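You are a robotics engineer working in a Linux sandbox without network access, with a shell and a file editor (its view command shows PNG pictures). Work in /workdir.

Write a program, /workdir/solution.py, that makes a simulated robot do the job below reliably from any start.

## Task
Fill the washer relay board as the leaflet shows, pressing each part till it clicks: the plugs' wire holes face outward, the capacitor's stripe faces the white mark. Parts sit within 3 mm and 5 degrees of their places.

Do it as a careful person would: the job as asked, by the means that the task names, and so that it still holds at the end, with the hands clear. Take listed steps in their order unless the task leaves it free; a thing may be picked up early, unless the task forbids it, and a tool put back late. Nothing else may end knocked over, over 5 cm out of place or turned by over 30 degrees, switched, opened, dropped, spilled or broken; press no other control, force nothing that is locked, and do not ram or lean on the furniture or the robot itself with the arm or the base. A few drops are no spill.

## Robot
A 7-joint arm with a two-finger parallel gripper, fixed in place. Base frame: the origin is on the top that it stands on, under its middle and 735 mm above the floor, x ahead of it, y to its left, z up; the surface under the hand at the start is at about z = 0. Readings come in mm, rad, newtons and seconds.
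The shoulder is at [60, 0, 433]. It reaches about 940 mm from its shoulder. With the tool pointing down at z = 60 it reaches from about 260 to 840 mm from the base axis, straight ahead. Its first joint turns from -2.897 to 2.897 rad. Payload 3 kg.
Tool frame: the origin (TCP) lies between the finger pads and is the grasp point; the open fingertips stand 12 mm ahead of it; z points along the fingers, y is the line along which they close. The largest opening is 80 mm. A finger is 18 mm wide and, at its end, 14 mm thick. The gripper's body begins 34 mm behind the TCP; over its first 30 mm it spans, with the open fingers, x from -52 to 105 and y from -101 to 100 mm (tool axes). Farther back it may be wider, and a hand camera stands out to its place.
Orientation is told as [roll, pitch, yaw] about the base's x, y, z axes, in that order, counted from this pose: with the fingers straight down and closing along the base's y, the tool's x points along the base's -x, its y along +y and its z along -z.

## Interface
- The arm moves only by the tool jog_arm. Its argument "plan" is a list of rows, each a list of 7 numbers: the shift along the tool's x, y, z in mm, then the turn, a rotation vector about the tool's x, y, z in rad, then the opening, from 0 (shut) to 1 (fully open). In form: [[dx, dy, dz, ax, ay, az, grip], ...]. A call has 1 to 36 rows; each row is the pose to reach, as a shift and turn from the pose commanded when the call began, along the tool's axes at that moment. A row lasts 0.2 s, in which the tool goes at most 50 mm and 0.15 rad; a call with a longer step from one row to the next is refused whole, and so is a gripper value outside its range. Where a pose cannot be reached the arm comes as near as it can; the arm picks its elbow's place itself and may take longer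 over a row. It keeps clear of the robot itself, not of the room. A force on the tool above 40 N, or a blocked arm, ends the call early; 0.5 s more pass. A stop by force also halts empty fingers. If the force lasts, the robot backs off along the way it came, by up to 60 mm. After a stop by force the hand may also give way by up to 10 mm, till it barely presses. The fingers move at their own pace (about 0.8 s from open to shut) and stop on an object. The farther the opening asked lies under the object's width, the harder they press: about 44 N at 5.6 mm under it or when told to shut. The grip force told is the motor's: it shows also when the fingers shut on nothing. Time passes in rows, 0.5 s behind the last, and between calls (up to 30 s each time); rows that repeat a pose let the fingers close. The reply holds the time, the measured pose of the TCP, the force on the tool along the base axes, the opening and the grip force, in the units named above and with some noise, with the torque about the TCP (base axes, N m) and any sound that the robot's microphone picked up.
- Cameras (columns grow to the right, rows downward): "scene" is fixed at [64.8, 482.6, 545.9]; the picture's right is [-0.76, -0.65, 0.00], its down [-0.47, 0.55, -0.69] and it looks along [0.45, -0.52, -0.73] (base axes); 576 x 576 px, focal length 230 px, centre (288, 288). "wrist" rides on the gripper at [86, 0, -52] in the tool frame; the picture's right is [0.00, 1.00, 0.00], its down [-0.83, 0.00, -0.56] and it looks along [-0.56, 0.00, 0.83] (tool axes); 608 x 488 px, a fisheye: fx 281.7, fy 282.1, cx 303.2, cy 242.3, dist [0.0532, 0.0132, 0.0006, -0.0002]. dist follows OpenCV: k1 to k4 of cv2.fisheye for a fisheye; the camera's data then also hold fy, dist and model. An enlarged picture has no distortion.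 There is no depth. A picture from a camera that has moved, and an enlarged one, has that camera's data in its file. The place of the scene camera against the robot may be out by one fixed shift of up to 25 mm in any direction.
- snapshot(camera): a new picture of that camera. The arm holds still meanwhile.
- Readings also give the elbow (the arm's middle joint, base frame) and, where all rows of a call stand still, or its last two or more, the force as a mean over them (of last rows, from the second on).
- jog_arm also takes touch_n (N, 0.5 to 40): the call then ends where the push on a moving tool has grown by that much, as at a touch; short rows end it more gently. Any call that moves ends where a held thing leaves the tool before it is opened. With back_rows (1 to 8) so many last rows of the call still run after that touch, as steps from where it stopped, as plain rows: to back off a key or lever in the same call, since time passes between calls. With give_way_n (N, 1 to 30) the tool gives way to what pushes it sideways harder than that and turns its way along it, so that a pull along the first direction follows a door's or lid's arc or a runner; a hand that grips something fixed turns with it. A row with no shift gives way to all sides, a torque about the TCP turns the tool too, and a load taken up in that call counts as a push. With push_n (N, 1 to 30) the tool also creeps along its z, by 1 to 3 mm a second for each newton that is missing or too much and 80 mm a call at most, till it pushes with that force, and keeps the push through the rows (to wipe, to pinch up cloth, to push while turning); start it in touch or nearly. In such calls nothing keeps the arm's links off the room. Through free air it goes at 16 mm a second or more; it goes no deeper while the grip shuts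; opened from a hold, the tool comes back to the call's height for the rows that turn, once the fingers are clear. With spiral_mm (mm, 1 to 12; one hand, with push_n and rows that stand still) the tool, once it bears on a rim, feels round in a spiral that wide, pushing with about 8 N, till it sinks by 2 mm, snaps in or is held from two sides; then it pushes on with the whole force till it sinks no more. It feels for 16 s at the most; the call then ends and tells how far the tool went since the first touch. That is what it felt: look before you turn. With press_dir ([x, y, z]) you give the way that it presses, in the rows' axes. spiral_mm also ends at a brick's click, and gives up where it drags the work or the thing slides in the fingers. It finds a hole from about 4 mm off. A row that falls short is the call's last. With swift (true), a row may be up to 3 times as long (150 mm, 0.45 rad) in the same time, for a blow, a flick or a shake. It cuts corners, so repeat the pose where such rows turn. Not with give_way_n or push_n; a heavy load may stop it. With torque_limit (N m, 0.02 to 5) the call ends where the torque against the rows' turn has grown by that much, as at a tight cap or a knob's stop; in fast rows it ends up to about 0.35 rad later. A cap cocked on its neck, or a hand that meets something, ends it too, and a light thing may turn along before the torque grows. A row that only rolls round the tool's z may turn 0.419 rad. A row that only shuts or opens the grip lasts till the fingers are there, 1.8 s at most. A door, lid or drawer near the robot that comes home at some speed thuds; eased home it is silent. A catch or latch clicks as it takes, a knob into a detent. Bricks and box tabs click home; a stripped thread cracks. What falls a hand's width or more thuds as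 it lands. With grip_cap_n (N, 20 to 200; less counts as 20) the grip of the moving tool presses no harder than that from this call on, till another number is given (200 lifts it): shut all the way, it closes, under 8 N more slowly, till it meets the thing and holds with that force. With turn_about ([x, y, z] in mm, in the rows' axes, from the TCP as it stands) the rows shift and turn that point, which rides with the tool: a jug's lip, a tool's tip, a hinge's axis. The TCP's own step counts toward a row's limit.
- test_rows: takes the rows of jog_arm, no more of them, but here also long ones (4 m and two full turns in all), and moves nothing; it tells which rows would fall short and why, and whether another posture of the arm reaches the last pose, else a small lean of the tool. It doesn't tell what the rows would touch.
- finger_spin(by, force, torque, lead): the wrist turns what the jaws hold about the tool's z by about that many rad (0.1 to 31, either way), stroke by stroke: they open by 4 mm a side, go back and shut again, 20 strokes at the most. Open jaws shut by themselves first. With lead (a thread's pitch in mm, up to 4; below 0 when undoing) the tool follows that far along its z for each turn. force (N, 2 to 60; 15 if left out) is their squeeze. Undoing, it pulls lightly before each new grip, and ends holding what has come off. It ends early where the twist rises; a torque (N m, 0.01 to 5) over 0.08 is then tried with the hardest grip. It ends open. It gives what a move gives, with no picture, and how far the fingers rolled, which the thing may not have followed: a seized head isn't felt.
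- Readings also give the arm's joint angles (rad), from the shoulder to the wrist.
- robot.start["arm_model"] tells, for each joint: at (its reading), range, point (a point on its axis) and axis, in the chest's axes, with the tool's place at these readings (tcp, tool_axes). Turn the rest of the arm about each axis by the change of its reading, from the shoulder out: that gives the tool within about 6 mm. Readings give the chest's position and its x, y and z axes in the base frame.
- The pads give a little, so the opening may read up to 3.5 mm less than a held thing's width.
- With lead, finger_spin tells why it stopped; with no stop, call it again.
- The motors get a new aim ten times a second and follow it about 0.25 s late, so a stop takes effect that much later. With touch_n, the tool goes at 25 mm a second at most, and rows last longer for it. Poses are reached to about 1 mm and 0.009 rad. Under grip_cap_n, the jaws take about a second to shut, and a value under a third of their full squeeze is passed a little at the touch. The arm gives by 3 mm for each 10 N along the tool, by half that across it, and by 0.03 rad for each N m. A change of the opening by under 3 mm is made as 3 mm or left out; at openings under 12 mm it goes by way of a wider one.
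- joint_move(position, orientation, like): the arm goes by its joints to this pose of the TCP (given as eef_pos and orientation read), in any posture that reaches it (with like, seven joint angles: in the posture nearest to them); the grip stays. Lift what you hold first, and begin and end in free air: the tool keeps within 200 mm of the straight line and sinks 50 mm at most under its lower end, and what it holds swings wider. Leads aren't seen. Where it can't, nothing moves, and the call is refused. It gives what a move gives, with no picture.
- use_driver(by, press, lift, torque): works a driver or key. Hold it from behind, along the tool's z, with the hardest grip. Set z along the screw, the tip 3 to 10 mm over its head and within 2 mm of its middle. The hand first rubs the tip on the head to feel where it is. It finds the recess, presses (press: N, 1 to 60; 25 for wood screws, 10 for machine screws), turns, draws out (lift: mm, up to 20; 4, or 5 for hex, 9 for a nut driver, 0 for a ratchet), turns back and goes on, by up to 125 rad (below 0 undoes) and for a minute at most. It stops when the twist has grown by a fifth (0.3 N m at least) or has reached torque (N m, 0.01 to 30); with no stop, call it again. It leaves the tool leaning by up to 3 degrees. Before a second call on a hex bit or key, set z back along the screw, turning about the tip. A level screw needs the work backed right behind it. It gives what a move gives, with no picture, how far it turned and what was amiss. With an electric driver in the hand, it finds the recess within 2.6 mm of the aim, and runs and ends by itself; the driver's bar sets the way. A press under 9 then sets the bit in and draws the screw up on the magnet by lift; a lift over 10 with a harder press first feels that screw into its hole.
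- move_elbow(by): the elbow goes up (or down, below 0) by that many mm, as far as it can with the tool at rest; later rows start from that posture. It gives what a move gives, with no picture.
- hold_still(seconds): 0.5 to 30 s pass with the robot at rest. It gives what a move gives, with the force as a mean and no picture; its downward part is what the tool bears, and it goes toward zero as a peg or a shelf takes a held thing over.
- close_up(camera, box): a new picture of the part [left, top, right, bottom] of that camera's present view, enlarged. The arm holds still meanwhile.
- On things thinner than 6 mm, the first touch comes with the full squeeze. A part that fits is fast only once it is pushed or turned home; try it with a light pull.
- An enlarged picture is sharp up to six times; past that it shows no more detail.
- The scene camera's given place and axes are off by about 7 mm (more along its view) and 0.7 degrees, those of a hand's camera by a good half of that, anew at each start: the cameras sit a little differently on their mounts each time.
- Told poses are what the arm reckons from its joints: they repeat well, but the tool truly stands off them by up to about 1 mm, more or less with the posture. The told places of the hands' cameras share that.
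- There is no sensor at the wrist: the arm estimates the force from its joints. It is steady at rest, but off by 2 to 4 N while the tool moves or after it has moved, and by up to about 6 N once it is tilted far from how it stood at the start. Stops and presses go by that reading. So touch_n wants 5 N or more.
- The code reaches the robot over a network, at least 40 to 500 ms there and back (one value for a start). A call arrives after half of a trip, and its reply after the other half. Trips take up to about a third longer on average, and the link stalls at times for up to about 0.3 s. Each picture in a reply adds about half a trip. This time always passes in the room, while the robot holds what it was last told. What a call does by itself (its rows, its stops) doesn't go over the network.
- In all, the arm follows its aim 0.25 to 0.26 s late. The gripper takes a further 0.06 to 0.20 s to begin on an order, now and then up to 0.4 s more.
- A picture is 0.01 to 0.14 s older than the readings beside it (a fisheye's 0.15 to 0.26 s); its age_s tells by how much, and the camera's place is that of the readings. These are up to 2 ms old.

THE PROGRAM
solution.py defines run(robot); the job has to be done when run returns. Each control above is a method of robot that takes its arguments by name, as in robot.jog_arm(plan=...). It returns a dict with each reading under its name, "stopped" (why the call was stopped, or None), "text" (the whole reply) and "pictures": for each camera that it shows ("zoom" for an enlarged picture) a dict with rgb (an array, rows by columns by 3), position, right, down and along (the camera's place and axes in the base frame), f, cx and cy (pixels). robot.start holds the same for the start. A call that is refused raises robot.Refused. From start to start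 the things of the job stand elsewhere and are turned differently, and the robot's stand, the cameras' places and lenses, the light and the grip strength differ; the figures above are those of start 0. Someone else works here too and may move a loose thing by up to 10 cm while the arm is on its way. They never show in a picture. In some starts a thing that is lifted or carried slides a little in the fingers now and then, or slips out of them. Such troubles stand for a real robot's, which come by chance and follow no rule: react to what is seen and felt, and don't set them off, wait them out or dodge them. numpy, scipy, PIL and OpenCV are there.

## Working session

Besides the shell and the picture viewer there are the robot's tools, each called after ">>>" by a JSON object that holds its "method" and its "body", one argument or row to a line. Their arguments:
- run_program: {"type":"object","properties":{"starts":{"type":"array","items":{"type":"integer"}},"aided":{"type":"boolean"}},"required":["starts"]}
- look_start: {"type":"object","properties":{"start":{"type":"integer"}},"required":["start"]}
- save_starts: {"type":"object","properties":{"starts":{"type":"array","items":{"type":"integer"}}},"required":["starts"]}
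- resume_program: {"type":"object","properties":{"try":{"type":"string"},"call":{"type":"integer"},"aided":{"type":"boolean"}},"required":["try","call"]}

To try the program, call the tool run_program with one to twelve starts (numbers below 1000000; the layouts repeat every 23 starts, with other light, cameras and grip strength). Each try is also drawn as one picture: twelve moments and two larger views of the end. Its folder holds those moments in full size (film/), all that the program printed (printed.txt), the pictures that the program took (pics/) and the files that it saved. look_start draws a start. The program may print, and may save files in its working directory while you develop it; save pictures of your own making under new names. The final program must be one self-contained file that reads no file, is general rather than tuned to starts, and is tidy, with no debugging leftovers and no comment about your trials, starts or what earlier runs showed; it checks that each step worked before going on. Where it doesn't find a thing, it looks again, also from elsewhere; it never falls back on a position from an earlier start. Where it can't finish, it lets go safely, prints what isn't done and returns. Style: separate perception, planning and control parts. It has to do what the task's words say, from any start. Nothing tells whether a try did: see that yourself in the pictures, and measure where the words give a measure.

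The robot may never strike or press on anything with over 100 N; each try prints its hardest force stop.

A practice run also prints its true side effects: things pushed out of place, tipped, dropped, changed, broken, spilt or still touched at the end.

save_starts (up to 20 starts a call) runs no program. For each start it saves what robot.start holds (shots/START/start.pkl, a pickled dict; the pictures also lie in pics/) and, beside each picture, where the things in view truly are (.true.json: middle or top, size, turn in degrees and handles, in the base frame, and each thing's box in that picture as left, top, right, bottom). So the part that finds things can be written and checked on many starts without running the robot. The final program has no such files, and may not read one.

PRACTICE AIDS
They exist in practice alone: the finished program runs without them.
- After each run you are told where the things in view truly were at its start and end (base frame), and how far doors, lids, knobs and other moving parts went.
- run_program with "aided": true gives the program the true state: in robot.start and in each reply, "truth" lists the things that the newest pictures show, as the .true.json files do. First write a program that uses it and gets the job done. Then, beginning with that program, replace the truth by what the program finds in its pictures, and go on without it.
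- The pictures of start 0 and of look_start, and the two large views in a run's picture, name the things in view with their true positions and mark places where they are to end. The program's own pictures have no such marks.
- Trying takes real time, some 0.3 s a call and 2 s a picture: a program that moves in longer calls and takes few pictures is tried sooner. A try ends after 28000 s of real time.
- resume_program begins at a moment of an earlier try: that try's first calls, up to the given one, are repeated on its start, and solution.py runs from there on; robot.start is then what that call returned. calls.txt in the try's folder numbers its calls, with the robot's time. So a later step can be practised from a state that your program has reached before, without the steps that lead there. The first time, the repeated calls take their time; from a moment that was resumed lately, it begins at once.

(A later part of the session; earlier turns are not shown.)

>>> {"method": "run_program", "body": {
  "starts": [207,208,209,210,211,213,215,216,217,218,219,229],
  "aided": true
}}

```text
start 207: the program ran to its end; ended at 2145 s after 1125 calls; force stops 0; side effects: none; picture: runs/020_start207/film.png
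truly, at the start (base frame, mm): small transformer middle [62.0, 306.0, 22.0], turned -45.0 degrees; can capacitor middle [393.0, 18.0, 18.0], turned 61.0 degrees; heat sink middle [98.0, 272.0, 17.0], turned -152.0 degrees; heater relay middle [457.0, -131.0, 16.0], turned -10.0 degrees; cube relay middle [153.0, 306.0, 8.0], turned 158.0 degrees; cube relay middle [-10.0, 332.0, 11.0], turned -154.0 degrees; cube relay middle [398.0, -125.0, 17.0], turned 77.0 degrees; round buzzer middle [101.0, 350.0, 8.0], turned -19.0 degrees; fuse carrier middle [380.0, -100.0, 18.0], turned 45.0 degrees; red terminal plug middle [451.0, -208.0, 7.0], turned -64.0 degrees; white terminal plug middle [-29.0, 298.0, 7.0], turned -137.0 degrees; blue terminal plug middle [398.0, -52.0, 16.0], turned -136.0 degrees; relay board leaflet middle [655.0, 54.0, 133.0], turned -33.0 degrees; washer relay board middle [244.0, 81.0, 22.0], turned -45.0 degrees; relay fixture plate middle [244.0, 81.0, 13.0], turned -45.0 degrees
truly, at the end (base frame, mm): small transformer middle [228.0, 155.0, 35.0], turned -48.0 degrees; can capacitor middle [262.0, 121.0, 37.0], turned -49.0 degrees; heat sink middle [291.0, 88.0, 35.0], turned 132.0 degrees; heater relay middle [324.0, 51.0, 33.0], turned -48.0 degrees; cube relay middle [201.0, 128.0, 33.0], turned 132.0 degrees; cube relay middle [231.0, 95.0, 33.0], turned 132.0 degrees; cube relay middle [261.0, 61.0, 33.0], turned 132.0 degrees; round buzzer middle [293.0, 26.0, 30.0], turned 169.0 degrees; fuse carrier middle [169.0, 105.0, 31.0], turned 131.0 degrees; red terminal plug middle [200.0, 70.0, 32.0], turned -48.0 degrees; white terminal plug middle [229.0, 38.0, 32.0], turned -49.0 degrees; blue terminal plug middle [262.0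, 1.0, 32.0], turned -48.0 degrees; washer relay board middle [247.0, 81.0, 22.0], turned -48.0 degrees; relay fixture plate middle [247.0, 80.0, 13.0], turned -48.0 degrees; relay board leaflet middle [655.0, 54.0, 133.0], turned -33.0 degrees
The board is filled.

start 208: the program ran to its end; ended at 1652 s after 954 calls; force stops 0; side effects: none; picture: runs/020_start208/film.png
truly, at the start (base frame, mm): small transformer middle [44.0, 330.0, 22.0], turned 128.0 degrees; can capacitor middle [313.0, 40.0, 18.0], turned 131.0 degrees; heat sink middle [-75.0, 330.0, 12.0], turned -156.0 degrees; heater relay middle [418.0, -146.0, 16.0], turned -81.0 degrees; cube relay middle [117.0, 251.0, 20.0], turned 135.0 degrees; cube relay middle [71.0, 297.0, 20.0], turned 135.0 degrees; cube relay middle [369.0, -75.0, 17.0], turned 39.0 degrees; round buzzer middle [110.0, 346.0, 8.0], turned 123.0 degrees; fuse carrier middle [474.0, -78.0, 15.0], turned 16.0 degrees; red terminal plug middle [410.0, -97.0, 16.0], turned 21.0 degrees; white terminal plug middle [-29.0, 375.0, 7.0], turned -132.0 degrees; blue terminal plug middle [311.0, -55.0, 16.0], turned -76.0 degrees; relay board leaflet middle [660.0, 113.0, 133.0], turned -55.0 degrees; washer relay board middle [209.0, 117.0, 22.0], turned -45.0 degrees; relay fixture plate middle [209.0, 117.0, 13.0], turned -45.0 degrees
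truly, at the end (base frame, mm): small transformer middle [192.0, 190.0, 35.0], turned 133.0 degrees; can capacitor middle [227.0, 157.0, 37.0], turned -47.0 degrees; heat sink middle [257.0, 124.0, 35.0], turned -47.0 degrees; heater relay middle [290.0, 89.0, 33.0], turned -47.0 degrees; cube relay middle [166.0, 163.0, 33.0], turned 133.0 degrees; cube relay middle [197.0, 130.0, 33.0], turned 133.0 degrees; cube relay middle [227.0, 97.0, 33.0], turned -47.0 degrees; round buzzer middle [260.0, 62.0, 30.0], turned 140.0 degrees; fuse carrier middle [134.0, 139.0, 31.0], turned -47.0 degrees; red terminal plug middle [165.0, 105.0, 32.0], turned -47.0 degrees; white terminal plug middle [195.0, 73.0, 32.0], turned -46.0 degrees; blue terminal plug middle [229.0, 37.0, 32.0], turned -47.0 degrees; washer relay board middle [212.0, 116.0, 22.0], turned -47.0 degrees; relay fixture plate middle [212.0, 116.0, 13.0], turned -47.0 degrees
The board is filled.

start 209: the program ran to its end; ended at 1912 s after 1040 calls; force stops 0; side effects: none; picture: runs/020_start209/film.png
truly, at the start (base frame, mm): small transformer middle [493.0, 164.0, 22.0], turned -131.0 degrees; can capacitor middle [220.0, -134.0, 18.0], turned -40.0 degrees; heat sink middle [547.0, 184.0, 17.0], turned -40.0 degrees; heater relay middle [50.0, -255.0, 16.0], turned 141.0 degrees; cube relay middle [507.0, 70.0, 17.0], turned -46.0 degrees; cube relay middle [515.0, 205.0, 17.0], turned -161.0 degrees; cube relay middle [159.0, -229.0, 17.0], turned 2.0 degrees; round buzzer middle [384.0, 104.0, 17.0], turned 45.0 degrees; fuse carrier middle [111.0, -156.0, 15.0], turned 163.0 degrees; red terminal plug middle [102.0, -262.0, 16.0], turned 71.0 degrees;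 white terminal plug middle [488.0, 230.0, 16.0], turned 22.0 degrees; blue terminal plug middle [166.0, -145.0, 16.0], turned 10.0 degrees; relay board leaflet middle [292.0, -445.0, 133.0], turned -118.0 degrees; yellow towel middle [-20.0, -386.0, 24.0], its own corners [[52.0, -339.0, 3.0], [29.0, -443.0, 5.0], [-103.0, -515.0, 13.0], [43.0, -357.0, 40.0]], 24% lying open
truly, at the end (base frame, mm): small transformer middle [369.0, -10.0, 35.0], turned -134.0 degrees; can capacitor middle [336.0, -46.0, 37.0], turned -134.0 degrees; heat sink middle [306.0, -77.0, 35.0], turned -134.0 degrees; heater relay middle [272.0, -112.0, 33.0], turned 46.0 degrees; cube relay middle [277.0, -49.0, 33.0], turned 46.0 degrees; cube relay middle [309.0, -17.0, 33.0], turned 46.0 degrees; cube relay middle [340.0, 15.0, 33.0], turned -134.0 degrees; round buzzer middle [244.0, -83.0, 30.0], turned -6.0 degrees; fuse carrier middle [314.0, 46.0, 31.0], turned 46.0 degrees; red terminal plug middle [282.0, 13.0, 32.0], turned -135.0 degrees; white terminal plug middle [251.0, -18.0, 32.0], turned -135.0 degrees; blue terminal plug middle [217.0, -53.0, 32.0], turned -135.0 degrees; washer relay board middle [295.0, -33.0, 22.0], turned -134.0 degrees; relay fixture plate middle [295.0, -33.0, 13.0], turned -134.0 degrees; relay board leaflet middle [292.0, -445.0, 133.0], turned -118.0 degrees
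The board is filled.

start 210: the program ran to its end; ended at 1852 s after 1104 calls; force stops 0; side effects: none; picture: runs/020_start210/film.png
truly, at the start (base frame, mm): small transformer middle [7.0, 348.0, 14.0], turned -146.0 degrees; can capacitor middle [381.0, 22.0, 18.0], turned -170.0 degrees; heat sink middle [30.0, 273.0, 17.0], turned 59.0 degrees; heater relay middle [462.0, -191.0, 11.0], turned 44.0 degrees; cube relay middle [130.0, 321.0, 13.0], turned 165.0 degrees; cube relay middle [106.0, 262.0, 20.0], turned 135.0 degrees; cube relay middle [479.0, -52.0, 17.0], turned -51.0 degrees; round buzzer middle [113.0, 360.0, 8.0], turned 144.0 degrees; fuse carrier middle [420.0, -86.0, 15.0], turned 86.0 degrees; red terminal plug middle [426.0, -146.0, 19.0], turned -135.0 degrees; white terminal plug middle [-56.0, 275.0, 7.0], turned 174.0 degrees; blue terminal plug middle [349.0, -40.0, 16.0], turned 108.0 degrees; relay board leaflet middle [662.0, 58.0, 133.0], turned -41.0 degrees; washer relay board middle [244.0, 81.0, 22.0], turned -45.0 degrees; relay fixture plate middle [244.0, 81.0, 13.0], turned -45.0 degrees
truly, at the end (base frame, mm): small transformer middle [231.0, 161.0, 35.0], turned 136.0 degrees; can capacitor middle [267.0, 130.0, 37.0], turned -44.0 degrees; heat sink middle [299.0, 99.0, 35.0], turned 136.0 degrees; heater relay middle [334.0, 65.0, 33.0], turned 136.0 degrees; cube relay middle [271.0, 70.0, 33.0], turned -44.0 degrees; cube relay middle [206.0, 133.0, 33.0], turned 136.0 degrees; cube relay middle [238.0, 102.0, 33.0], turned -44.0 degrees; round buzzer middle [306.0, 37.0, 30.0], turned 34.0 degrees; fuse carrier middle [175.0, 107.0, 31.0], turned 136.0 degrees; red terminal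 plug middle [209.0, 75.0, 32.0], turned -44.0 degrees; white terminal plug middle [240.0, 44.0, 32.0], turned -44.0 degrees; blue terminal plug middle [276.0, 10.0, 32.0], turned -44.0 degrees; washer relay board middle [255.0, 88.0, 22.0], turned -44.0 degrees; relay fixture plate middle [254.0, 88.0, 13.0], turned -44.0 degrees; relay board leaflet middle [662.0, 58.0, 133.0], turned -41.0 degrees
The board is filled.

start 211: the program ran to its end; ended at 1499 s after 902 calls; force stops 0; side effects: none; picture: runs/020_start211/film.png
truly, at the start (base frame, mm): small transformer middle [260.0, 173.0, 22.0], turned -90.0 degrees; can capacitor middle [372.0, -453.0, 9.0], turned -47.0 degrees; heat sink middle [164.0, 233.0, 14.0], turned 24.0 degrees; heater relay middle [98.0, -509.0, 7.0], turned 21.0 degrees; cube relay middle [269.0, 110.0, 17.0], turned -118.0 degrees; cube relay middle [252.0, 241.0, 8.0], turned -126.0 degrees; cube relay middle [260.0, -340.0, 20.0], turned 90.0 degrees; round buzzer middle [198.0, 45.0, 17.0], turned 90.0 degrees; fuse carrier middle [208.0, -330.0, 15.0], turned -48.0 degrees; red terminal plug middle [193.0, -428.0, 16.0], turned -176.0 degrees; white terminal plug middle [213.0, 205.0, 16.0], turned 180.0 degrees; blue terminal plug middle [307.0, -334.0, 16.0], turned 77.0 degrees; relay board leaflet middle [547.0, -345.0, 133.0], turned -86.0 degrees; washer relay board middle [230.0, -115.0, 22.0], turned -90.0 degrees; relay fixture plate middle [230.0, -115.0, 13.0], turned -90.0 degrees; yellow towel middle [259.0, -587.0, 24.0], its own corners [[277.0, -503.0, 3.0], [333.0, -593.0, 5.0], [291.0, -737.0, 13.0], [282.0, -522.0, 40.0]], 24% lying open
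truly, at the end (base frame, mm): small transformer middle [266.0, -47.0, 35.0], turned -90.0 degrees; can capacitor middle [268.0, -95.0, 37.0], turned -90.0 degrees; heat sink middle [268.0, -139.0, 35.0], turned -90.0 degrees; heater relay middle [268.0, -188.0, 33.0], turned 90.0 degrees; cube relay middle [228.0, -139.0, 33.0], turned 90.0 degrees; cube relay middle [228.0, -94.0, 33.0], turned -90.0 degrees; cube relay middle [228.0, -49.0, 33.0], turned 90.0 degrees; round buzzer middle [228.0, -187.0, 30.0], turned 32.0 degrees; fuse carrier middle [188.0, -45.0, 31.0], turned -90.0 degrees; red terminal plug middle [188.0, -91.0, 32.0], turned -90.0 degrees; white terminal plug middle [188.0, -135.0, 32.0], turned -90.0 degrees; blue terminal plug middle [188.0, -184.0, 32.0], turned -90.0 degrees; washer relay board middle [230.0, -115.0, 22.0], turned -90.0 degrees; relay fixture plate middle [230.0, -115.0, 13.0], turned -90.0 degrees; relay board leaflet middle [547.0, -345.0, 133.0], turned -86.0 degrees
The board is filled.

start 213: the program ran to its end; ended at 1332 s after 874 calls; force stops 0; side effects: none; picture: runs/020_start213/film.png
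truly, at the start (base frame, mm): small transformer middle [26.0, 342.0, 22.0], turned -45.0 degrees; can capacitor middle [460.0, -10.0, 15.0], turned 44.0 degrees; heat sink middle [27.0, 253.0, 22.0], turned 45.0 degrees; heater relay middle [427.0, -97.0, 16.0], turned -164.0 degrees; cube relay middle [117.0, 251.0, 20.0], turned 135.0 degrees; cube relay middle [71.0, 297.0, 20.0], turned 135.0 degrees; cube relay middle [459.0, -57.0, 17.0], turned 118.0 degrees; round buzzer middle [75.0, 376.0, 8.0], turned 154.0 degrees; fuse carrier middle [373.0, -74.0, 15.0], turned 13.0 degrees; red terminal plug middle [403.0, -225.0, 7.0], turned 26.0 degrees; white terminal plug middle [-107.0, 309.0, 7.0], turned -62.0 degrees; blue terminal plug middle [351.0, 65.0, 16.0], turned 172.0 degrees; relay board leaflet middle [632.0, 85.0, 133.0], turned -61.0 degrees; yellow towel middle [562.0, -197.0, 24.0], its own corners [[516.0, -125.0, 3.0], [619.0, -148.0, 5.0], [692.0, -280.0, 13.0], [534.0, -134.0, 40.0]], 24% lying open; washer relay board middle [209.0, 117.0, 22.0], turned -45.0 degrees; relay fixture plate middle [209.0, 117.0, 13.0], turned -45.0 degrees
truly, at the end (base frame, mm): small transformer middle [193.0, 194.0, 35.0], turned -48.0 degrees; can capacitor middle [227.0, 160.0, 37.0], turned -47.0 degrees; heat sink middle [257.0, 128.0, 35.0], turned -48.0 degrees; heater relay middle [290.0, 91.0, 33.0], turned -48.0 degrees; cube relay middle [166.0, 167.0, 33.0], turned 132.0 degrees; cube relay middle [197.0, 134.0, 33.0], turned -48.0 degrees; cube relay middle [227.0, 101.0, 33.0], turned 132.0 degrees; round buzzer middle [259.0, 65.0, 30.0], turned -168.0 degrees; fuse carrier middle [134.0, 143.0, 31.0], turned -48.0 degrees; red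 terminal plug middle [165.0, 109.0, 32.0], turned -48.0 degrees; white terminal plug middle [195.0, 77.0, 32.0], turned -48.0 degrees; blue terminal plug middle [228.0, 41.0, 32.0], turned -48.0 degrees; washer relay board middle [212.0, 120.0, 22.0], turned -48.0 degrees; relay fixture plate middle [212.0, 120.0, 13.0], turned -48.0 degrees; relay board leaflet middle [632.0, 85.0, 133.0], turned -61.0 degrees
The board is filled.

start 215: the program ran to its end; ended at 2139 s after 1143 calls; force stops 0; side effects: none; picture: runs/020_start215/film.png
truly, at the start (base frame, mm): small transformer middle [257.0, 216.0, 22.0], turned 87.0 degrees; can capacitor middle [153.0, -304.0, 18.0], turned -73.0 degrees; heat sink middle [239.0, 173.0, 17.0], turned 91.0 degrees; heater relay middle [260.0, -455.0, 14.0], turned -90.0 degrees; cube relay middle [286.0, 99.0, 17.0], turned 90.0 degrees; cube relay middle [212.0, 231.0, 12.0], turned -132.0 degrees; cube relay middle [247.0, -337.0, 17.0], turned 7.0 degrees; round buzzer middle [335.0, 151.0, 8.0], turned -85.0 degrees; fuse carrier middle [230.0, -390.0, 15.0], turned -26.0 degrees; red terminal plug middle [206.0, -444.0, 16.0], turned -28.0 degrees; white terminal plug middle [198.0, 170.0, 19.0], turned -90.0 degrees; blue terminal plug middle [159.0, -266.0, 16.0], turned -169.0 degrees; yellow towel middle [259.0, -587.0, 24.0], its own corners [[277.0, -503.0, 3.0], [333.0, -593.0, 5.0], [291.0, -737.0, 13.0], [282.0, -522.0, 40.0]], 24% lying open; insulating tape middle [350.0, -840.0, 235.0], turned 0.0 degrees
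truly, at the end (base frame, mm): small transformer middle [266.0, -47.0, 35.0], turned 90.0 degrees; can capacitor middle [268.0, -95.0, 37.0], turned -90.0 degrees; heat sink middle [268.0, -139.0, 35.0], turned 90.0 degrees; heater relay middle [268.0, -188.0, 33.0], turned -90.0 degrees; cube relay middle [228.0, -94.0, 33.0], turned -90.0 degrees; cube relay middle [228.0, -49.0, 33.0], turned -90.0 degrees; cube relay middle [228.0, -139.0, 33.0], turned -90.0 degrees; round buzzer middle [228.0, -187.0, 30.0], turned -80.0 degrees; fuse carrier middle [188.0, -45.0, 31.0], turned -90.0 degrees; red terminal plug middle [188.0, -91.0, 32.0], turned -90.0 degrees; white terminal plug middle [188.0, -135.0, 32.0], turned -90.0 degrees; blue terminal plug middle [188.0, -184.0, 32.0], turned -90.0 degrees; washer relay board middle [230.0, -115.0, 22.0], turned -90.0 degrees; relay fixture plate middle [230.0, -115.0, 13.0], turned -90.0 degrees; relay board leaflet middle [548.0, -352.0, 133.0], turned -94.0 degrees
The board is filled.

start 216: the program ran to its end; ended at 1158 s after 770 calls; force stops 0; side effects: none; picture: runs/020_start216/film.png
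truly, at the start (base frame, mm): small transformer middle [250.0, 219.0, 22.0], turned -161.0 degrees; can capacitor middle [198.0, -303.0, 18.0], turned -72.0 degrees; heat sink middle [177.0, 235.0, 12.0], turned -11.0 degrees; heater relay middle [260.0, -405.0, 20.0], turned 0.0 degrees; cube relay middle [260.0, 45.0, 20.0], turned 90.0 degrees; cube relay middle [230.0, 164.0, 17.0], turned 163.0 degrees; cube relay middle [303.0, -385.0, 17.0], turned 12.0 degrees; round buzzer middle [299.0, 115.0, 17.0], turned 4.0 degrees; fuse carrier middle [179.0, -357.0, 15.0], turned 128.0 degrees; red terminal plug middle [209.0, -414.0, 16.0], turned -3.0 degrees; white terminal plug middle [198.0, 170.0, 19.0], turned -90.0 degrees; blue terminal plug middle [132.0, -295.0, 10.0], turned 66.0 degrees; yellow towel middle [259.0, -587.0, 24.0], its own corners [[277.0, -503.0, 3.0], [333.0, -593.0, 5.0], [291.0, -737.0, 13.0], [282.0, -522.0, 40.0]], 24% lying open; relay board leaflet middle [481.0, -420.0, 133.0], turned -85.0 degrees; washer relay board middle [230.0, -115.0, 22.0], turned -90.0 degrees; relay fixture plate middle [230.0, -115.0, 13.0], turned -90.0 degrees
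truly, at the end (base frame, mm): small transformer middle [266.0, -47.0, 35.0], turned 90.0 degrees; can capacitor middle [268.0, -95.0, 37.0], turned -90.0 degrees; heat sink middle [268.0, -139.0, 35.0], turned 90.0 degrees; heater relay middle [268.0, -188.0, 33.0], turned -90.0 degrees; cube relay middle [228.0, -49.0, 33.0], turned 90.0 degrees; cube relay middle [228.0, -94.0, 33.0], turned -90.0 degrees; cube relay middle [228.0, -139.0, 33.0], turned -90.0 degrees; round buzzer middle [228.0, -187.0, 30.0], turned -53.0 degrees; fuse carrier middle [188.0, -45.0, 31.0], turned -90.0 degrees; red terminal plug middle [188.0, -91.0, 32.0], turned -90.0 degrees; white terminal plug middle [188.0, -135.0, 32.0], turned -90.0 degrees; blue terminal plug middle [188.0, -184.0, 32.0], turned -90.0 degrees; washer relay board middle [230.0, -115.0, 22.0], turned -90.0 degrees; relay fixture plate middle [230.0, -115.0, 13.0], turned -90.0 degrees; relay board leaflet middle [481.0, -420.0, 133.0], turned -85.0 degrees
The board is filled.

start 217: the program ran to its end; ended at 1223 s after 826 calls; force stops 1, the hardest at 40 N; side effects: none; picture: runs/020_start217/film.png
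truly, at the start (base frame, mm): small transformer middle [260.0, 73.0, 22.0], turned -90.0 degrees; can capacitor middle [330.0, -565.0, 9.0], turned -33.0 degrees; heat sink middle [188.0, 99.0, 17.0], turned 92.0 degrees; heater relay middle [221.0, -518.0, 16.0], turned -45.0 degrees; cube relay middle [260.0, -55.0, 20.0], turned 90.0 degrees; cube relay middle [260.0, 10.0, 20.0], turned 90.0 degrees; cube relay middle [181.0, -472.0, 17.0], turned -115.0 degrees; round buzzer middle [198.0, -55.0, 17.0], turned 90.0 degrees; fuse carrier middle [198.0, -440.0, 18.0], turned 0.0 degrees; red terminal plug middle [181.0, -539.0, 16.0], turned -58.0 degrees; white terminal plug middle [222.0, 88.0, 16.0], turned -10.0 degrees; blue terminal plug middle [170.0, -399.0, 16.0], turned 123.0 degrees; washer relay board middle [230.0, -215.0, 22.0], turned -90.0 degrees; relay fixture plate middle [230.0, -215.0, 13.0], turned -90.0 degrees; yellow towel middle [259.0, -687.0, 24.0], its own corners [[277.0, -603.0, 3.0], [333.0, -693.0, 5.0], [291.0, -837.0, 13.0], [282.0, -622.0, 39.0]], 24% lying open
truly, at the end (base frame, mm): small transformer middle [266.0, -147.0, 35.0], turned -90.0 degrees; can capacitor middle [268.0, -195.0, 37.0], turned -90.0 degrees; heat sink middle [268.0, -239.0, 35.0], turned 90.0 degrees; heater relay middle [268.0, -288.0, 33.0], turned -90.0 degrees; cube relay middle [228.0, -149.0, 33.0], turned 90.0 degrees; cube relay middle [228.0, -194.0, 33.0], turned 90.0 degrees; cube relay middle [228.0, -239.0, 33.0], turned -90.0 degrees; round buzzer middle [228.0, -287.0, 30.0], turned 146.0 degrees; fuse carrier middle [188.0, -145.0, 31.0], turned 90.0 degrees; red terminal plug middle [188.0, -191.0, 32.0], turned -90.0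 degrees; white terminal plug middle [188.0, -235.0, 32.0], turned -90.0 degrees; blue terminal plug middle [188.0, -284.0, 32.0], turned -89.0 degrees; washer relay board middle [230.0, -215.0, 22.0], turned -90.0 degrees; relay fixture plate middle [230.0, -215.0, 13.0], turned -90.0 degrees; relay board leaflet middle [516.0, -533.0, 133.0], turned -107.0 degrees
The board is filled.

start 218: the program ran to its end; ended at 1467 s after 1031 calls; force stops 1, the hardest at 40 N; side effects: none; picture: runs/020_start218/film.png
truly, at the start (base frame, mm): small transformer middle [260.0, 173.0, 22.0], turned -90.0 degrees; can capacitor middle [275.0, -249.0, 18.0], turned 28.0 degrees; heat sink middle [198.0, 110.0, 22.0], turned 0.0 degrees; heater relay middle [61.0, -470.0, 7.0], turned -11.0 degrees; cube relay middle [303.0, 104.0, 17.0], turned -149.0 degrees; cube relay middle [260.0, 110.0, 20.0], turned 90.0 degrees; cube relay middle [254.0, -363.0, 17.0], turned -67.0 degrees; round buzzer middle [198.0, 45.0, 17.0], turned 90.0 degrees; fuse carrier middle [297.0, -344.0, 15.0], turned -178.0 degrees; red terminal plug middle [181.0, -466.0, 7.0], turned 26.0 degrees; white terminal plug middle [212.0, 180.0, 16.0], turned 26.0 degrees; blue terminal plug middle [177.0, -287.0, 16.0], turned 136.0 degrees; yellow towel middle [259.0, -587.0, 24.0], its own corners [[277.0, -503.0, 3.0], [333.0, -593.0, 5.0], [291.0, -737.0, 13.0], [282.0, -522.0, 40.0]], 24% lying open
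truly, at the end (base frame, mm): small transformer middle [266.0, -47.0, 35.0], turned -90.0 degrees; can capacitor middle [268.0, -95.0, 37.0], turned -90.0 degrees; heat sink middle [268.0, -139.0, 35.0], turned 90.0 degrees; heater relay middle [268.0, -188.0, 33.0], turned 90.0 degrees; cube relay middle [228.0, -139.0, 33.0], turned 90.0 degrees; cube relay middle [228.0, -49.0, 33.0], turned 90.0 degrees; cube relay middle [228.0, -94.0, 33.0], turned -90.0 degrees; round buzzer middle [228.0, -187.0, 30.0], turned 25.0 degrees; fuse carrier middle [188.0, -45.0, 31.0], turned -90.0 degrees; red terminal plug middle [188.0, -91.0, 32.0], turned -90.0 degrees; white terminal plug middle [188.0, -135.0, 32.0], turned -90.0 degrees; blue terminal plug middle [188.0, -184.0, 32.0], turned -90.0 degrees; washer relay board middle [230.0, -115.0, 22.0], turned -90.0 degrees; relay fixture plate middle [230.0, -115.0, 13.0], turned -90.0 degrees; relay board leaflet middle [530.0, -390.0, 133.0], turned -85.0 degrees
The board is filled.

start 219: the program ran to its end; ended at 1226 s after 803 calls; force stops 0; side effects: none; picture: runs/020_start219/film.png
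truly, at the start (base frame, mm): small transformer middle [234.0, 263.0, 22.0], turned -77.0 degrees; can capacitor middle [163.0, -172.0, 18.0], turned 23.0 degrees; heat sink middle [240.0, 326.0, 15.0], turned -67.0 degrees; heater relay middle [189.0, -308.0, 16.0], turned 56.0 degrees; cube relay middle [333.0, 204.0, 10.0], turned -143.0 degrees; cube relay middle [260.0, 210.0, 20.0], turned 90.0 degrees; cube relay middle [171.0, -234.0, 17.0], turned 140.0 degrees; round buzzer middle [198.0, 145.0, 17.0], turned 90.0 degrees; fuse carrier middle [217.0, -232.0, 15.0], turned 101.0 degrees; red terminal plug middle [197.0, -361.0, 7.0], turned -78.0 degrees; blue terminal plug middle [308.0, -289.0, 16.0], turned 41.0 degrees; insulating tape middle [350.0, -740.0, 235.0], turned 0.0 degrees; yellow towel middle [259.0, -487.0, 24.0], its own corners [[277.0, -403.0, 3.0], [333.0, -493.0, 5.0], [291.0, -637.0, 13.0], [282.0, -422.0, 40.0]], 24% lying open; insulating tape middle [350.0, -820.0, 235.0], turned 0.0 degrees; relay board leaflet middle [535.0, -255.0, 133.0], turned -103.0 degrees
truly, at the end (base frame, mm): small transformer middle [266.0, 53.0, 35.0], turned -90.0 degrees; can capacitor middle [268.0, 5.0, 37.0], turned -90.0 degrees; heat sink middle [268.0, -39.0, 35.0], turned -90.0 degrees; heater relay middle [268.0, -88.0, 33.0], turned 90.0 degrees; cube relay middle [228.0, -39.0, 33.0], turned 90.0 degrees; cube relay middle [228.0, 51.0, 33.0], turned 90.0 degrees; cube relay middle [228.0, 6.0, 33.0], turned 90.0 degrees; round buzzer middle [228.0, -87.0, 30.0], turned 94.0 degrees; fuse carrier middle [188.0, 55.0, 31.0], turned -90.0 degrees; red terminal plug middle [188.0, 9.0, 32.0], turned -90.0 degrees; white terminal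 plug middle [188.0, -35.0, 32.0], turned -90.0 degrees; blue terminal plug middle [188.0, -84.0, 32.0], turned -90.0 degrees; washer relay board middle [230.0, -15.0, 22.0], turned -90.0 degrees; relay fixture plate middle [230.0, -15.0, 13.0], turned -90.0 degrees; relay board leaflet middle [535.0, -255.0, 133.0], turned -103.0 degrees
The board is filled.

start 229: the program ran to its end; ended at 1738 s after 975 calls; force stops 0; side effects: none; picture: runs/020_start229/film.png
truly, at the start (base frame, mm): small transformer middle [250.0, 449.0, 22.0], turned 157.0 degrees; can capacitor middle [244.0, -3.0, 18.0], turned -18.0 degrees; heat sink middle [198.0, 410.0, 22.0], turned 0.0 degrees; heater relay middle [260.0, -105.0, 20.0], turned 0.0 degrees; cube relay middle [303.0, 499.0, 17.0], turned -79.0 degrees; cube relay middle [253.0, 513.0, 17.0], turned 81.0 degrees; cube relay middle [291.0, -56.0, 17.0], turned 68.0 degrees; round buzzer middle [198.0, 345.0, 17.0], turned 90.0 degrees; fuse carrier middle [194.0, -86.0, 15.0], turned -104.0 degrees; red terminal plug middle [218.0, -134.0, 16.0], turned 67.0 degrees; white terminal plug middle [213.0, 519.0, 16.0], turned -107.0 degrees; blue terminal plug middle [168.0, 53.0, 16.0], turned -148.0 degrees; relay board leaflet middle [503.0, -165.0, 133.0], turned -97.0 degrees; yellow towel middle [259.0, -287.0, 24.0], its own corners [[277.0, -203.0, 3.0], [333.0, -293.0, 5.0], [291.0, -437.0, 13.0], [282.0, -222.0, 40.0]], 24% lying open
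truly, at the end (base frame, mm): small transformer middle [276.0, 251.0, 35.0], turned 89.0 degrees; can capacitor middle [277.0, 203.0, 37.0], turned -91.0 degrees; heat sink middle [276.0, 159.0, 35.0], turned 89.0 degrees; heater relay middle [275.0, 110.0, 33.0], turned 89.0 degrees; cube relay middle [237.0, 205.0, 33.0], turned 89.0 degrees; cube relay middle [238.0, 250.0, 33.0], turned 88.0 degrees; cube relay middle [236.0, 160.0, 33.0], turned -91.0 degrees; round buzzer middle [235.0, 112.0, 30.0], turned -32.0 degrees; fuse carrier middle [198.0, 255.0, 31.0], turned 89.0 degrees; red terminal plug middle [197.0, 209.0, 32.0], turned -90.0 degrees; white terminal plug middle [196.0, 165.0, 32.0], turned -91.0 degrees; blue terminal plug middle [195.0, 116.0, 32.0], turned -91.0 degrees; washer relay board middle [238.0, 184.0, 22.0], turned -91.0 degrees; relay fixture plate middle [238.0, 183.0, 13.0], turned -91.0 degrees
The board is filled.
```

```bash
cd /workdir; rm -rf src_020; cp -r src src_020; for d in runs/020_*; do echo "## $d $(grep real $d/log.txt)"; grep -n -E "^Trouble|Traceback|REFUSED|NO WAY|NONE|FAIL|LOST|finds_seated" $d/log.txt | cut -c1-150 | head -24; done
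```

```text
## runs/020_start207 1125 real 3054 cpu 532 robot 2144.7 MB 335
35:129 inspect transformer LOST unsure 0/2 0.85 (61.5 307.4 23.1) tilt 0 yaw 135.1 | true heat sink d(-36.5 35.4 6.1) tilt 90 yaw -152.0
40:151 inspect cube relay LOST unsure 1/4 0.79 (-14.3 310.8 11.7) tilt 169 yaw 45.0 | true white ter d(14.7 12.8 4.7) tilt 90 yaw -137.0
## runs/020_start208 953 real 2367 cpu 359 robot 1652.2 MB 337
3:11 go_look NO WAY to (204 117 27) from (1.042 -0.176 0.098 2.248 0.380 1.470 0.667) w 80.0 hand 37 arm 25
16:81 inspect red plug LOST unsure 0/2 0.89 (409.9 -97.0 15.5) tilt 90 yaw 21.8 | true cube rela d(40.9 -22.0 -1.5) tilt 90 yaw 39.0
67:Trouble: the heat sink isn't as it was.
69:233 go_look NO WAY to (208 117 27) from (1.468 0.459 0.246 2.651 -1.187 0.115 0.890) w 42.4 hand 14 arm 47
91:310     REFUSED joint_move it found no way there; nothing moved (1.27 0.72 0.36 2.41 1.74 -0.24 -0.93) > (1.06 0.66 -0.25 2.40 1.02 0.18 -0.88) (40
274:945 go_look NO WAY to (215 122 27) from (0.456 0.534 0.169 2.635 -1.939 0.094 -1.358) w 0.0 hand 5 arm 57
## runs/020_start209 1040 real 2344 cpu 312 robot 1912.2 MB 335
69:Trouble: the capacitor isn't as it was.
75:265 inspect capacitor LOST unsure 0/2 0.71 (496.0 -127.0 9.0) tilt 90 yaw 48.7
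## runs/020_start210 1104 real 2626 cpu 465 robot 1851.5 MB 334
43:174 inspect cube relay LOST unsure 0/2 0.53 (17.1 205.6 20.3) tilt 9 yaw 47.8 | true heat sink d(-12.9 -67.4 3.3) tilt 90 yaw 59.0
54:220 gripped heater relay w 0.0 expect 22.0..25.5 FAIL 
55:Trouble: the fingers didn't close on the heater relay as they should.
197:Trouble: the cube relay isn't as it was.
203:685 inspect cube relay LOST unsure 0/2 0.85 (255.9 367.5 7.6) tilt 90 yaw 135.3
## runs/020_start211 901 real 2230 cpu 254 robot 1498.7 MB 329
186:670     REFUSED joint_move it found no way there; nothing moved (0.09 0.80 -0.23 2.59 -2.29 -0.34 -0.68) > (-0.26 0.64 0.22 2.65 -1.56 -0.01 -1.33
## runs/020_start213 874 real 2013 cpu 264 robot 1332.0 MB 335
3:11 go_look NO WAY to (205 119 27) from (1.040 -0.168 0.096 2.239 0.382 1.470 0.665) w 80.1 hand 37 arm 25
119:Trouble: the heat sink isn't as it was.
171:Trouble: the fuse carrier isn't as it was.
257:866 go_look NO WAY to (210 119 27) from (0.450 0.532 0.175 2.637 -1.899 0.093 -1.391) w 0.0 hand 9 arm 54
## runs/020_start215 1143 real 2758 cpu 385 robot 2139.2 MB 340
41:164 inspect cube relay LOST unsure 1/4 0.79 (235.9 227.0 14.4) tilt 65 yaw 0.9 | true cube rela d(23.9 -4.0 2.4) tilt 105 yaw -132.0
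49:195 inspect cube relay LOST unsure 1/4 0.79 (280.6 228.4 11.0) tilt 89 yaw -80.6 | true small tra d(23.6 12.4 -11.0) tilt 0 yaw 87.0
62:Trouble: the fingers met something on their way to the capacitor.
114:Trouble: the heater relay isn't as it was.
120:404 inspect heater relay LOST unsure 0/2 0.87 (54.6 -395.1 6.5) tilt 90 yaw 103.8
162:Trouble: the cube relay isn't as it was.
204:Trouble: the arm didn't get there (the held thing left the tool; the commanded pose is now the measured one).
261:Trouble: the arm didn't get there (the held thing left the tool; the commanded pose is now the measured one).
## runs/020_start216 770 real 1715 cpu 209 robot 1157.8 MB 339
## runs/020_start217 825 real 1747 cpu 194 robot 1223.0 MB 336
165:571     REFUSED joint_move it found no way there; nothing moved (-0.50 0.31 -0.21 2.84 1.42 0.18 -1.31) > (-0.29 0.54 -0.05 2.78 2.05 -0.05 -2.38)
## runs/020_start218 1028 real 1935 cpu 224 robot 1467.4 MB 336
83:Trouble: the transformer didn't come up.
182:623     REFUSED joint_move it found no way there; nothing moved (-0.35 0.68 0.51 2.62 1.93 -0.17 0.09) > (-0.22 0.64 0.40 2.58 1.43 0.05 -0.95) (3
242:Trouble: the red plug sits badly in the fingers.
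249:887 inspect red plug LOST unsure 0/2 0.83 (441.5 18.7 2.6) tilt 0 yaw -89.9
265:Trouble: the red plug sits badly in the fingers.
266:943     REFUSED joint_move it found no way there; nothing moved (-0.31 0.46 0.12 2.68 1.79 -0.18 -0.39) > (-0.23 0.34 0.10 2.72 1.07 0.16 -1.18) (
283:1011     REFUSED joint_move it found no way there; nothing moved (-0.52 0.17 0.24 2.68 1.51 0.16 -0.03) > (-0.40 0.75 0.16 2.52 2.59 -0.45 0.32) (
## runs/020_start219 802 real 1812 cpu 228 robot 1226.0 MB 335
220:783     REFUSED joint_move it found no way there; nothing moved (-0.69 0.28 0.12 2.86 -1.19 0.20 -2.55) > (-0.16 0.46 -0.16 2.75 -1.93 -0.15 -1.54
## runs/020_start229 975 real 2163 cpu 255 robot 1738.3 MB 336
163:Trouble: the arm didn't get there (the held thing left the tool; the commanded pose is now the measured one).
197:710 plan_move == J3 blue plug NONE [7s]
```

```bash
cd /workdir; p(){ echo "#### $1 $2"; sed -n "$2p" runs/020_start$1/log.txt | cut -c1-190; }; p 218 76,95; p 218 232,290; grep -n "40 N\|over 40\|force" runs/020_start217/log.txt | cut -c1-220
```

```text
#### 218 76,95
266 fit_board 0.69 (0.2 0.0 -0.2)(0.1 -0.1 -0.0) 
269     jog_arm {'touch_n': 8.0} [268.5, -95.0, 42.8] F [-0.7, 0.1, -0.7] w 18.0 row 9: the force on the tool changed by as much as was asked  
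270     jog_arm {'touch_n': 29.0} [268.6, -95.3, 41.4] F [0.9, 0.7, 0.6] w 18.0 ow 11: the force on the tool changed by as much as was asked snap 
270 press -0.2 off (-0.0 -0.0)
273 plan_move == T1 transformer SET tilt 14>14 open 53 to (442 169 31) [14s]
277 relocate transformer 0.93 d(-0.2 0.2 0.0) 0.1 
281     jog_arm {} [260.6, 173.7, 63.3] F [0.2, 1.0, -1.8] w 0.0 stopped in row 3: the held thing left the tool  
Trouble: the transformer didn't come up.
283     jog_arm {'touch_n': 20} [260.3, 173.5, 83.3] F [-0.2, 1.5, -1.3] w 39.9   
286 fit_board 0.69 (-0.2 0.0 0.0)(-0.1 -0.2 0.1) 
286 measure_board stroke-> (-0,0,0.1)
290 scan transf:0.80(259 175)
294 read_shape transformer v[294]/294 0.88 (259.5 175.0 23.2) tilt 0 yaw 101.6 
298 read_shape transformer v[294, 298]/298 0.93 (259.4 174.9 23.4) tilt 0 yaw 101.4 
298 inspect transformer SURE 2/2 0.93 (259.4 174.9 23.4) tilt 0 yaw -78.6 | true small tra d(1.4 0.9 1.4) tilt 0 yaw -78.0
298 plan_move == T1 transformer SET tilt 0>0 open 53 to (442 169 29) [11s]
302 relocate transformer 0.89 d(-0.1 0.0 0.0) 0.1 
311 locate_held transformer 0.83 d(-2.2 -0.2 0.0)(0.0 -0.4 -0.2) | true small tra d(0.4 0.5 1.6) tilt 1 yaw -89.0 
313     jog_arm {'touch_n': 6} [442.4, 168.9, 29.5] F [-1.4, 1.8, 0.7] w 31.5 row 6: the force on the tool changed by as much as was asked  
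320 read_shape transformer v[320]/320 0.91 (440.3 169.3 14.2) tilt 0 yaw 90.9 
#### 218 232,290
817 relocate red plug 0.60 d(-0.1 0.9 0.0) 0.6 
828 locate_held red plug 0.65 d(0.1 0.0 0.2)(0.0 4.4 0.0) | true red termi d(-0.7 0.8 1.8) tilt 21 yaw 26.0 
830     jog_arm {'touch_n': 6} [113.6, -408.8, 19.1] F [-0.6, 2.3, 2.1] w 12.0 row 5: the force on the tool changed by as much as was asked  
836 read_shape red plug v[836]/836 0.83 (111.9 -404.5 9.5) tilt 0 yaw 24.9 
842 read_shape red plug v[836, 842]/842 0.83 (111.5 -404.4 9.5) tilt 0 yaw 114.3 
842 inspect red plug SURE 2/2 0.83 (111.5 -404.4 9.5) tilt 0 yaw 24.3
842 plan_move == J1 red plug FIT tilt -30>-30 open 27 to (189 -90 45) 
850 relocate red plug 0.83 d(0.7 -0.2 0.0) 1.1 
860 locate_held red plug 0.81 d(-0.1 -0.2 -0.2)(-0.0 -4.1 -0.0) | true red termi d(0.6 0.5 -0.1) tilt 0 yaw -90.0 
861 fit_board 0.74 (0.6 -0.0 0.1)(0.2 -0.1 -0.2) 
Trouble: the red plug sits badly in the fingers.
866     joint_move {} [439.5, -8.9, 70.2] F [-1.1, 0.7, 0.4] w 0.0 the held thing left the tool  
869     jog_arm {'touch_n': 10.0} [440.7, 18.5, 15.3] F [-0.1, 0.6, -0.6] w 0.0 sed its limit at 40 N (the readings are from after the stop)  
879 fit_board 0.50 (0.7 -0.6 -0.4)(1.9 -0.1 -0.0) 
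879 measure_board stroke-> (0,-1,0.1)
883 read_shape red plug 0.00 
887 read_shape red plug 0.00 
887 inspect red plug LOST unsure 0/2 0.83 (441.5 18.7 2.6) tilt 0 yaw -89.9
892 scan red pl:0.73(407 -127)
896 read_shape red plug v[896]/896 0.81 (408.8 -127.2 6.5) tilt 90 yaw -4.1 
900 read_shape red plug v[896, 900]/900 0.71 (409.1 -126.8 6.5) tilt 90 yaw -3.7 
900 inspect red plug SURE 2/2 0.71 (409.1 -126.8 6.5) tilt 90 yaw 176.3 | true red termi d(1.1 0.2 -0.5) tilt 90 yaw 177.0
900 plan_move == J1 red plug SET tilt -30>47 open 27 to (431 -46 16) 
904 relocate red plug 0.95 d(-0.0 1.6 0.0) 0.5 
912 locate_held red plug 0.85 d(0.1 0.0 0.2)(-0.0 0.3 0.0) | true red termi d(0.7 -0.1 1.8) tilt 13 yaw 116.0 
914     jog_arm {'touch_n': 6} [431.1, -46.8, 18.5] F [0.0, 2.2, -0.1] w 12.3 row 5: the force on the tool changed by as much as was asked  
920 read_shape red plug v[920]/920 0.77 (438.2 -42.7 9.5) tilt 0 yaw 25.6 
926 read_shape red plug v[920, 926]/926 0.82 (438.2 -42.3 9.5) tilt 0 yaw 115.7 
926 inspect red plug SURE 2/2 0.82 (438.2 -42.3 9.5) tilt 0 yaw 115.7
926 plan_move == J1 red plug FIT tilt -30>-30 open 27 to (187 -91 45) 
930 relocate red plug 0.86 d(0.1 0.3 0.0) 1.0 
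940 locate_held red plug 0.80 d(1.1 0.1 1.0)(0.0 -3.5 0.0) | true red termi d(1.0 0.1 0.4) tilt 1 yaw -90.0 
941 fit_board 0.72 (0.3 1.3 0.1)(0.2 -0.1 -0.1) 
Trouble: the red plug sits badly in the fingers.
943     REFUSED joint_move it found no way there; nothing moved (-0.31 0.46 0.12 2.68 1.79 -0.18 -0.39) > (-0.23 0.34 0.10 2.72 1.07 0.16 -1.18) (389 -84 110)
949 locate_held red plug 0.78 d(-0.0 -0.0 4.0)(0.0 1.2 -0.0) | true red termi d(0.0 0.4 0.4) tilt 3 yaw -90.0 
951     jog_arm {'touch_n': 6} [440.2, -11.3, 28.3] F [-2.8, 0.8, -1.2] w 12.0 row 6: the force on the tool changed by as much as was asked  
960 fit_board 0.48 (-0.3 0.3 -0.3)(1.5 -0.1 0.0) 
960 measure_board stroke-> (0,-1,0.1)
964 read_shape red plug v[964]/964 0.76 (439.8 -11.2 9.5) tilt 0 yaw 88.6 
968 read_shape red plug v[964, 968]/968 0.78 (440.0 -11.3 9.5) tilt 0 yaw -0.4 
968 inspect red plug SURE 2/2 0.78 (440.0 -11.3 9.5) tilt 0 yaw -90.4
968 plan_move == J1 red plug SET tilt 0>0 open 27 to (441 -11 23) 
975 relocate red plug 0.88 d(-0.2 -0.5 0.0) 0.2 
982 locate_held red plug 0.64 d(-0.1 -0.1 -0.0)(-0.0 0.1 -0.0) | true red termi d(0.6 -0.1 0.3) tilt 0 yaw -120.0 
984     jog_arm {'touch_n': 6} [441.4, -11.5, 22.8] F [-1.4, 1.7, -0.2] w 12.3 row 6: the force on the tool changed by as much as was asked  
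991 read_shape red plug v[991]/991 0.80 (441.5 -10.6 9.5) tilt 0 yaw 150.3 
995 read_shape red plug v[991, 995]/995 0.74 (441.5 -10.3 9.5) tilt 0 yaw 60.0 
995 inspect red plug SURE 2/2 0.74 (441.5 -10.3 9.5) tilt 0 yaw -120.0
995 plan_move == J1 red plug FIT tilt -30>-30 open 27 to (187 -91 45) 
1002 relocate red plug 0.70 d(-0.1 -1.0 0.0) 0.3 
1011     REFUSED joint_move it found no way there; nothing moved (-0.52 0.17 0.24 2.68 1.51 0.16 -0.03) > (-0.40 0.75 0.16 2.52 2.59 -0.45 0.32) (187 -91 81)
1015 locate_held red plug 0.86 d(-0.1 0.0 -0.2)(-0.0 0.2 0.0) | true red termi d(0.7 0.2 0.1) tilt 0 yaw -90.0 
1016 fit_board 0.72 (0.7 1.5 -0.0)(0.1 -0.1 -0.1) 
1019     jog_arm {'touch_n': 8.0} [189.2, -91.8, 47.1] F [-3.1, 0.6, 1.3] w 12.3 row 8: the force on the tool changed by as much as was asked  
1020     jog_arm {'touch_n': 29.0} [189.1, -91.5, 44.1] F [-2.0, 1.3, 2.3] w 12.3 ow 12: the force on the tool changed by as much as was asked snap 
1020 press -0.0 off (0.0 -0.2)
1023 plan_slide [] grief 0.0 
The board is filled.
59:217     jog_arm {'touch_n': 6} [15.7, -444.9, 22.7] F [-3.2, -0.2, 1.1] w 16.8 row 6: the force on the tool changed by as much as was asked  
69:245     jog_arm {'touch_n': 8.0} [268.5, -194.7, 43.3] F [-1.0, -1.0, 2.0] w 17.9 ow 11: the force on the tool changed by as much as was asked  
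70:246     jog_arm {'touch_n': 29.0} [267.6, -194.7, 41.7] F [-2.6, -1.3, 0.4] w 17.9 ow 11: the force on the tool changed by as much as was asked snap 
75:265     jog_arm {'touch_n': 6} [409.8, -20.0, 29.5] F [-2.6, -0.4, 0.8] w 40.2 row 6: the force on the tool changed by as much as was asked  
83:293     jog_arm {'touch_n': 8.0} [265.4, -146.7, 48.4] F [-1.3, -0.1, 3.3] w 31.6 ow 10: the force on the tool changed by as much as was asked  
84:294     jog_arm {'touch_n': 29.0} [265.5, -146.3, 46.9] F [-2.2, -1.4, -1.5] w 31.6 ow 12: the force on the tool changed by as much as was asked snap 
89:313     jog_arm {'touch_n': 6} [19.5, -439.9, 15.9] F [-1.4, -0.8, 1.5] w 27.3 row 6: the force on the tool changed by as much as was asked  
96:342     jog_arm {'touch_n': 6} [30.8, -444.0, 17.5] F [-4.9, 1.9, 0.1] w 26.9 row 6: the force on the tool changed by as much as was asked  
104:369     jog_arm {'touch_n': 8.0} [267.6, -288.0, 43.5] F [-2.7, -1.5, 0.9] w 27.3 ow 11: the force on the tool changed by as much as was asked  
105:370     jog_arm {'touch_n': 29.0} [268.1, -287.9, 41.9] F [-2.2, -1.2, -2.5] w 27.3 ow 12: the force on the tool changed by as much as was asked snap 
110:395     jog_arm {'touch_n': 6} [415.7, -19.1, 21.9] F [-4.1, -0.7, -0.5] w 26.9 row 6: the force on the tool changed by as much as was asked  
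117:422     jog_arm {'touch_n': 6} [402.0, -25.0, 23.9] F [-2.1, 0.0, -0.1] w 27.3 row 6: the force on the tool changed by as much as was asked  
125:450     jog_arm {'touch_n': 8.0} [268.5, -238.3, 43.6] F [-2.2, -1.7, 1.0] w 16.0 ow 10: the force on the tool changed by as much as was asked  
126:451     jog_arm {'touch_n': 29.0} [268.6, -239.0, 42.3] F [-1.6, -1.5, 2.2] w 16.0 ow 12: the force on the tool changed by as much as was asked snap 
132:470     jog_arm {'touch_n': 8.0} [228.4, -148.4, 45.6] F [-3.4, -0.8, 0.5] w 18.3 row 8: the force on the tool changed by as much as was asked  
139:490     jog_arm {'touch_n': 8.0} [228.9, -193.0, 42.9] F [-2.9, 0.1, 1.7] w 18.3 ow 10: the force on the tool changed by as much as was asked  
140:491     jog_arm {'touch_n': 29.0} [228.5, -193.3, 41.7] F [-1.8, -0.2, -2.3] w 18.3 ow 12: the force on the tool changed by as much as was asked snap 
145:508     jog_arm {'touch_n': 6} [21.3, -440.3, 18.6] F [-2.4, -0.8, -1.1] w 20.3 row 5: the force on the tool changed by as much as was asked  
152:532     jog_arm {'touch_n': 6} [29.5, -444.2, 16.8] F [-4.3, -1.1, -0.9] w 18.3 row 7: the force on the tool changed by as much as was asked  
160:557     jog_arm {'touch_n': 8.0} [228.5, -239.1, 45.4] F [0.2, -1.3, 0.1] w 18.3 row 7: the force on the tool changed by as much as was asked  
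168:579     jog_arm {'touch_n': 8.0} [187.8, -144.7, 45.0] F [-4.1, -0.1, 2.8] w 24.2 ow 10: the force on the tool changed by as much as was asked  
169:580     jog_arm {'touch_n': 29.0} [188.3, -144.7, 43.3] F [-2.6, -1.5, -2.1] w 24.2 ow 12: the force on the tool changed by as much as was asked snap 
174:601     jog_arm {'touch_n': 6} [445.1, -136.9, 15.6] F [-2.2, 0.1, 0.1] w 14.0 row 7: the force on the tool changed by as much as was asked  
182:630     jog_arm {'touch_n': 8.0} [229.7, -286.9, 46.6] F [-1.1, -1.2, 0.2] w 14.0 row 8: the force on the tool changed by as much as was asked  
185:632     jog_arm {} [228.2, -286.8, 39.6] F [-3.0, -1.1, -1.0] w 14.0 sed its limit at 40 N (the readings are from after the stop)  
189:654     jog_arm {'touch_n': 6} [41.0, -415.6, 19.7] F [-2.5, -0.9, 1.4] w 22.6 row 6: the force on the tool changed by as much as was asked  
197:683     jog_arm {'touch_n': 8.0} [188.3, -283.4, 45.9] F [-2.4, -0.2, 1.6] w 22.6 row 6: the force on the tool changed by as much as was asked  
203:703     jog_arm {'touch_n': 6} [379.3, 9.9, 22.7] F [-1.4, -0.2, -0.8] w 24.2 row 6: the force on the tool changed by as much as was asked  
212:735     jog_arm {'touch_n': 6} [388.6, 3.0, 15.5] F [-4.7, 0.1, -1.3] w 17.6 row 6: the force on the tool changed by as much as was asked  
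220:764     jog_arm {'touch_n': 8.0} [188.8, -234.7, 43.7] F [-3.2, -2.4, 0.9] w 12.1 ow 10: the force on the tool changed by as much as was asked  
221:765     jog_arm {'touch_n': 29.0} [188.3, -235.1, 42.4] F [-3.2, -0.7, 0.6] w 12.1 ow 12: the force on the tool changed by as much as was asked snap 
226:785     jog_arm {'touch_n': 6} [209.1, -464.2, 27.1] F [-3.4, -1.2, 0.0] w 12.5 row 6: the force on the tool changed by as much as was asked  
234:817     jog_arm {'touch_n': 8.0} [187.6, -190.1, 45.9] F [-3.4, -1.0, 1.1] w 12.1 row 8: the force on the tool changed by as much as was asked  
```

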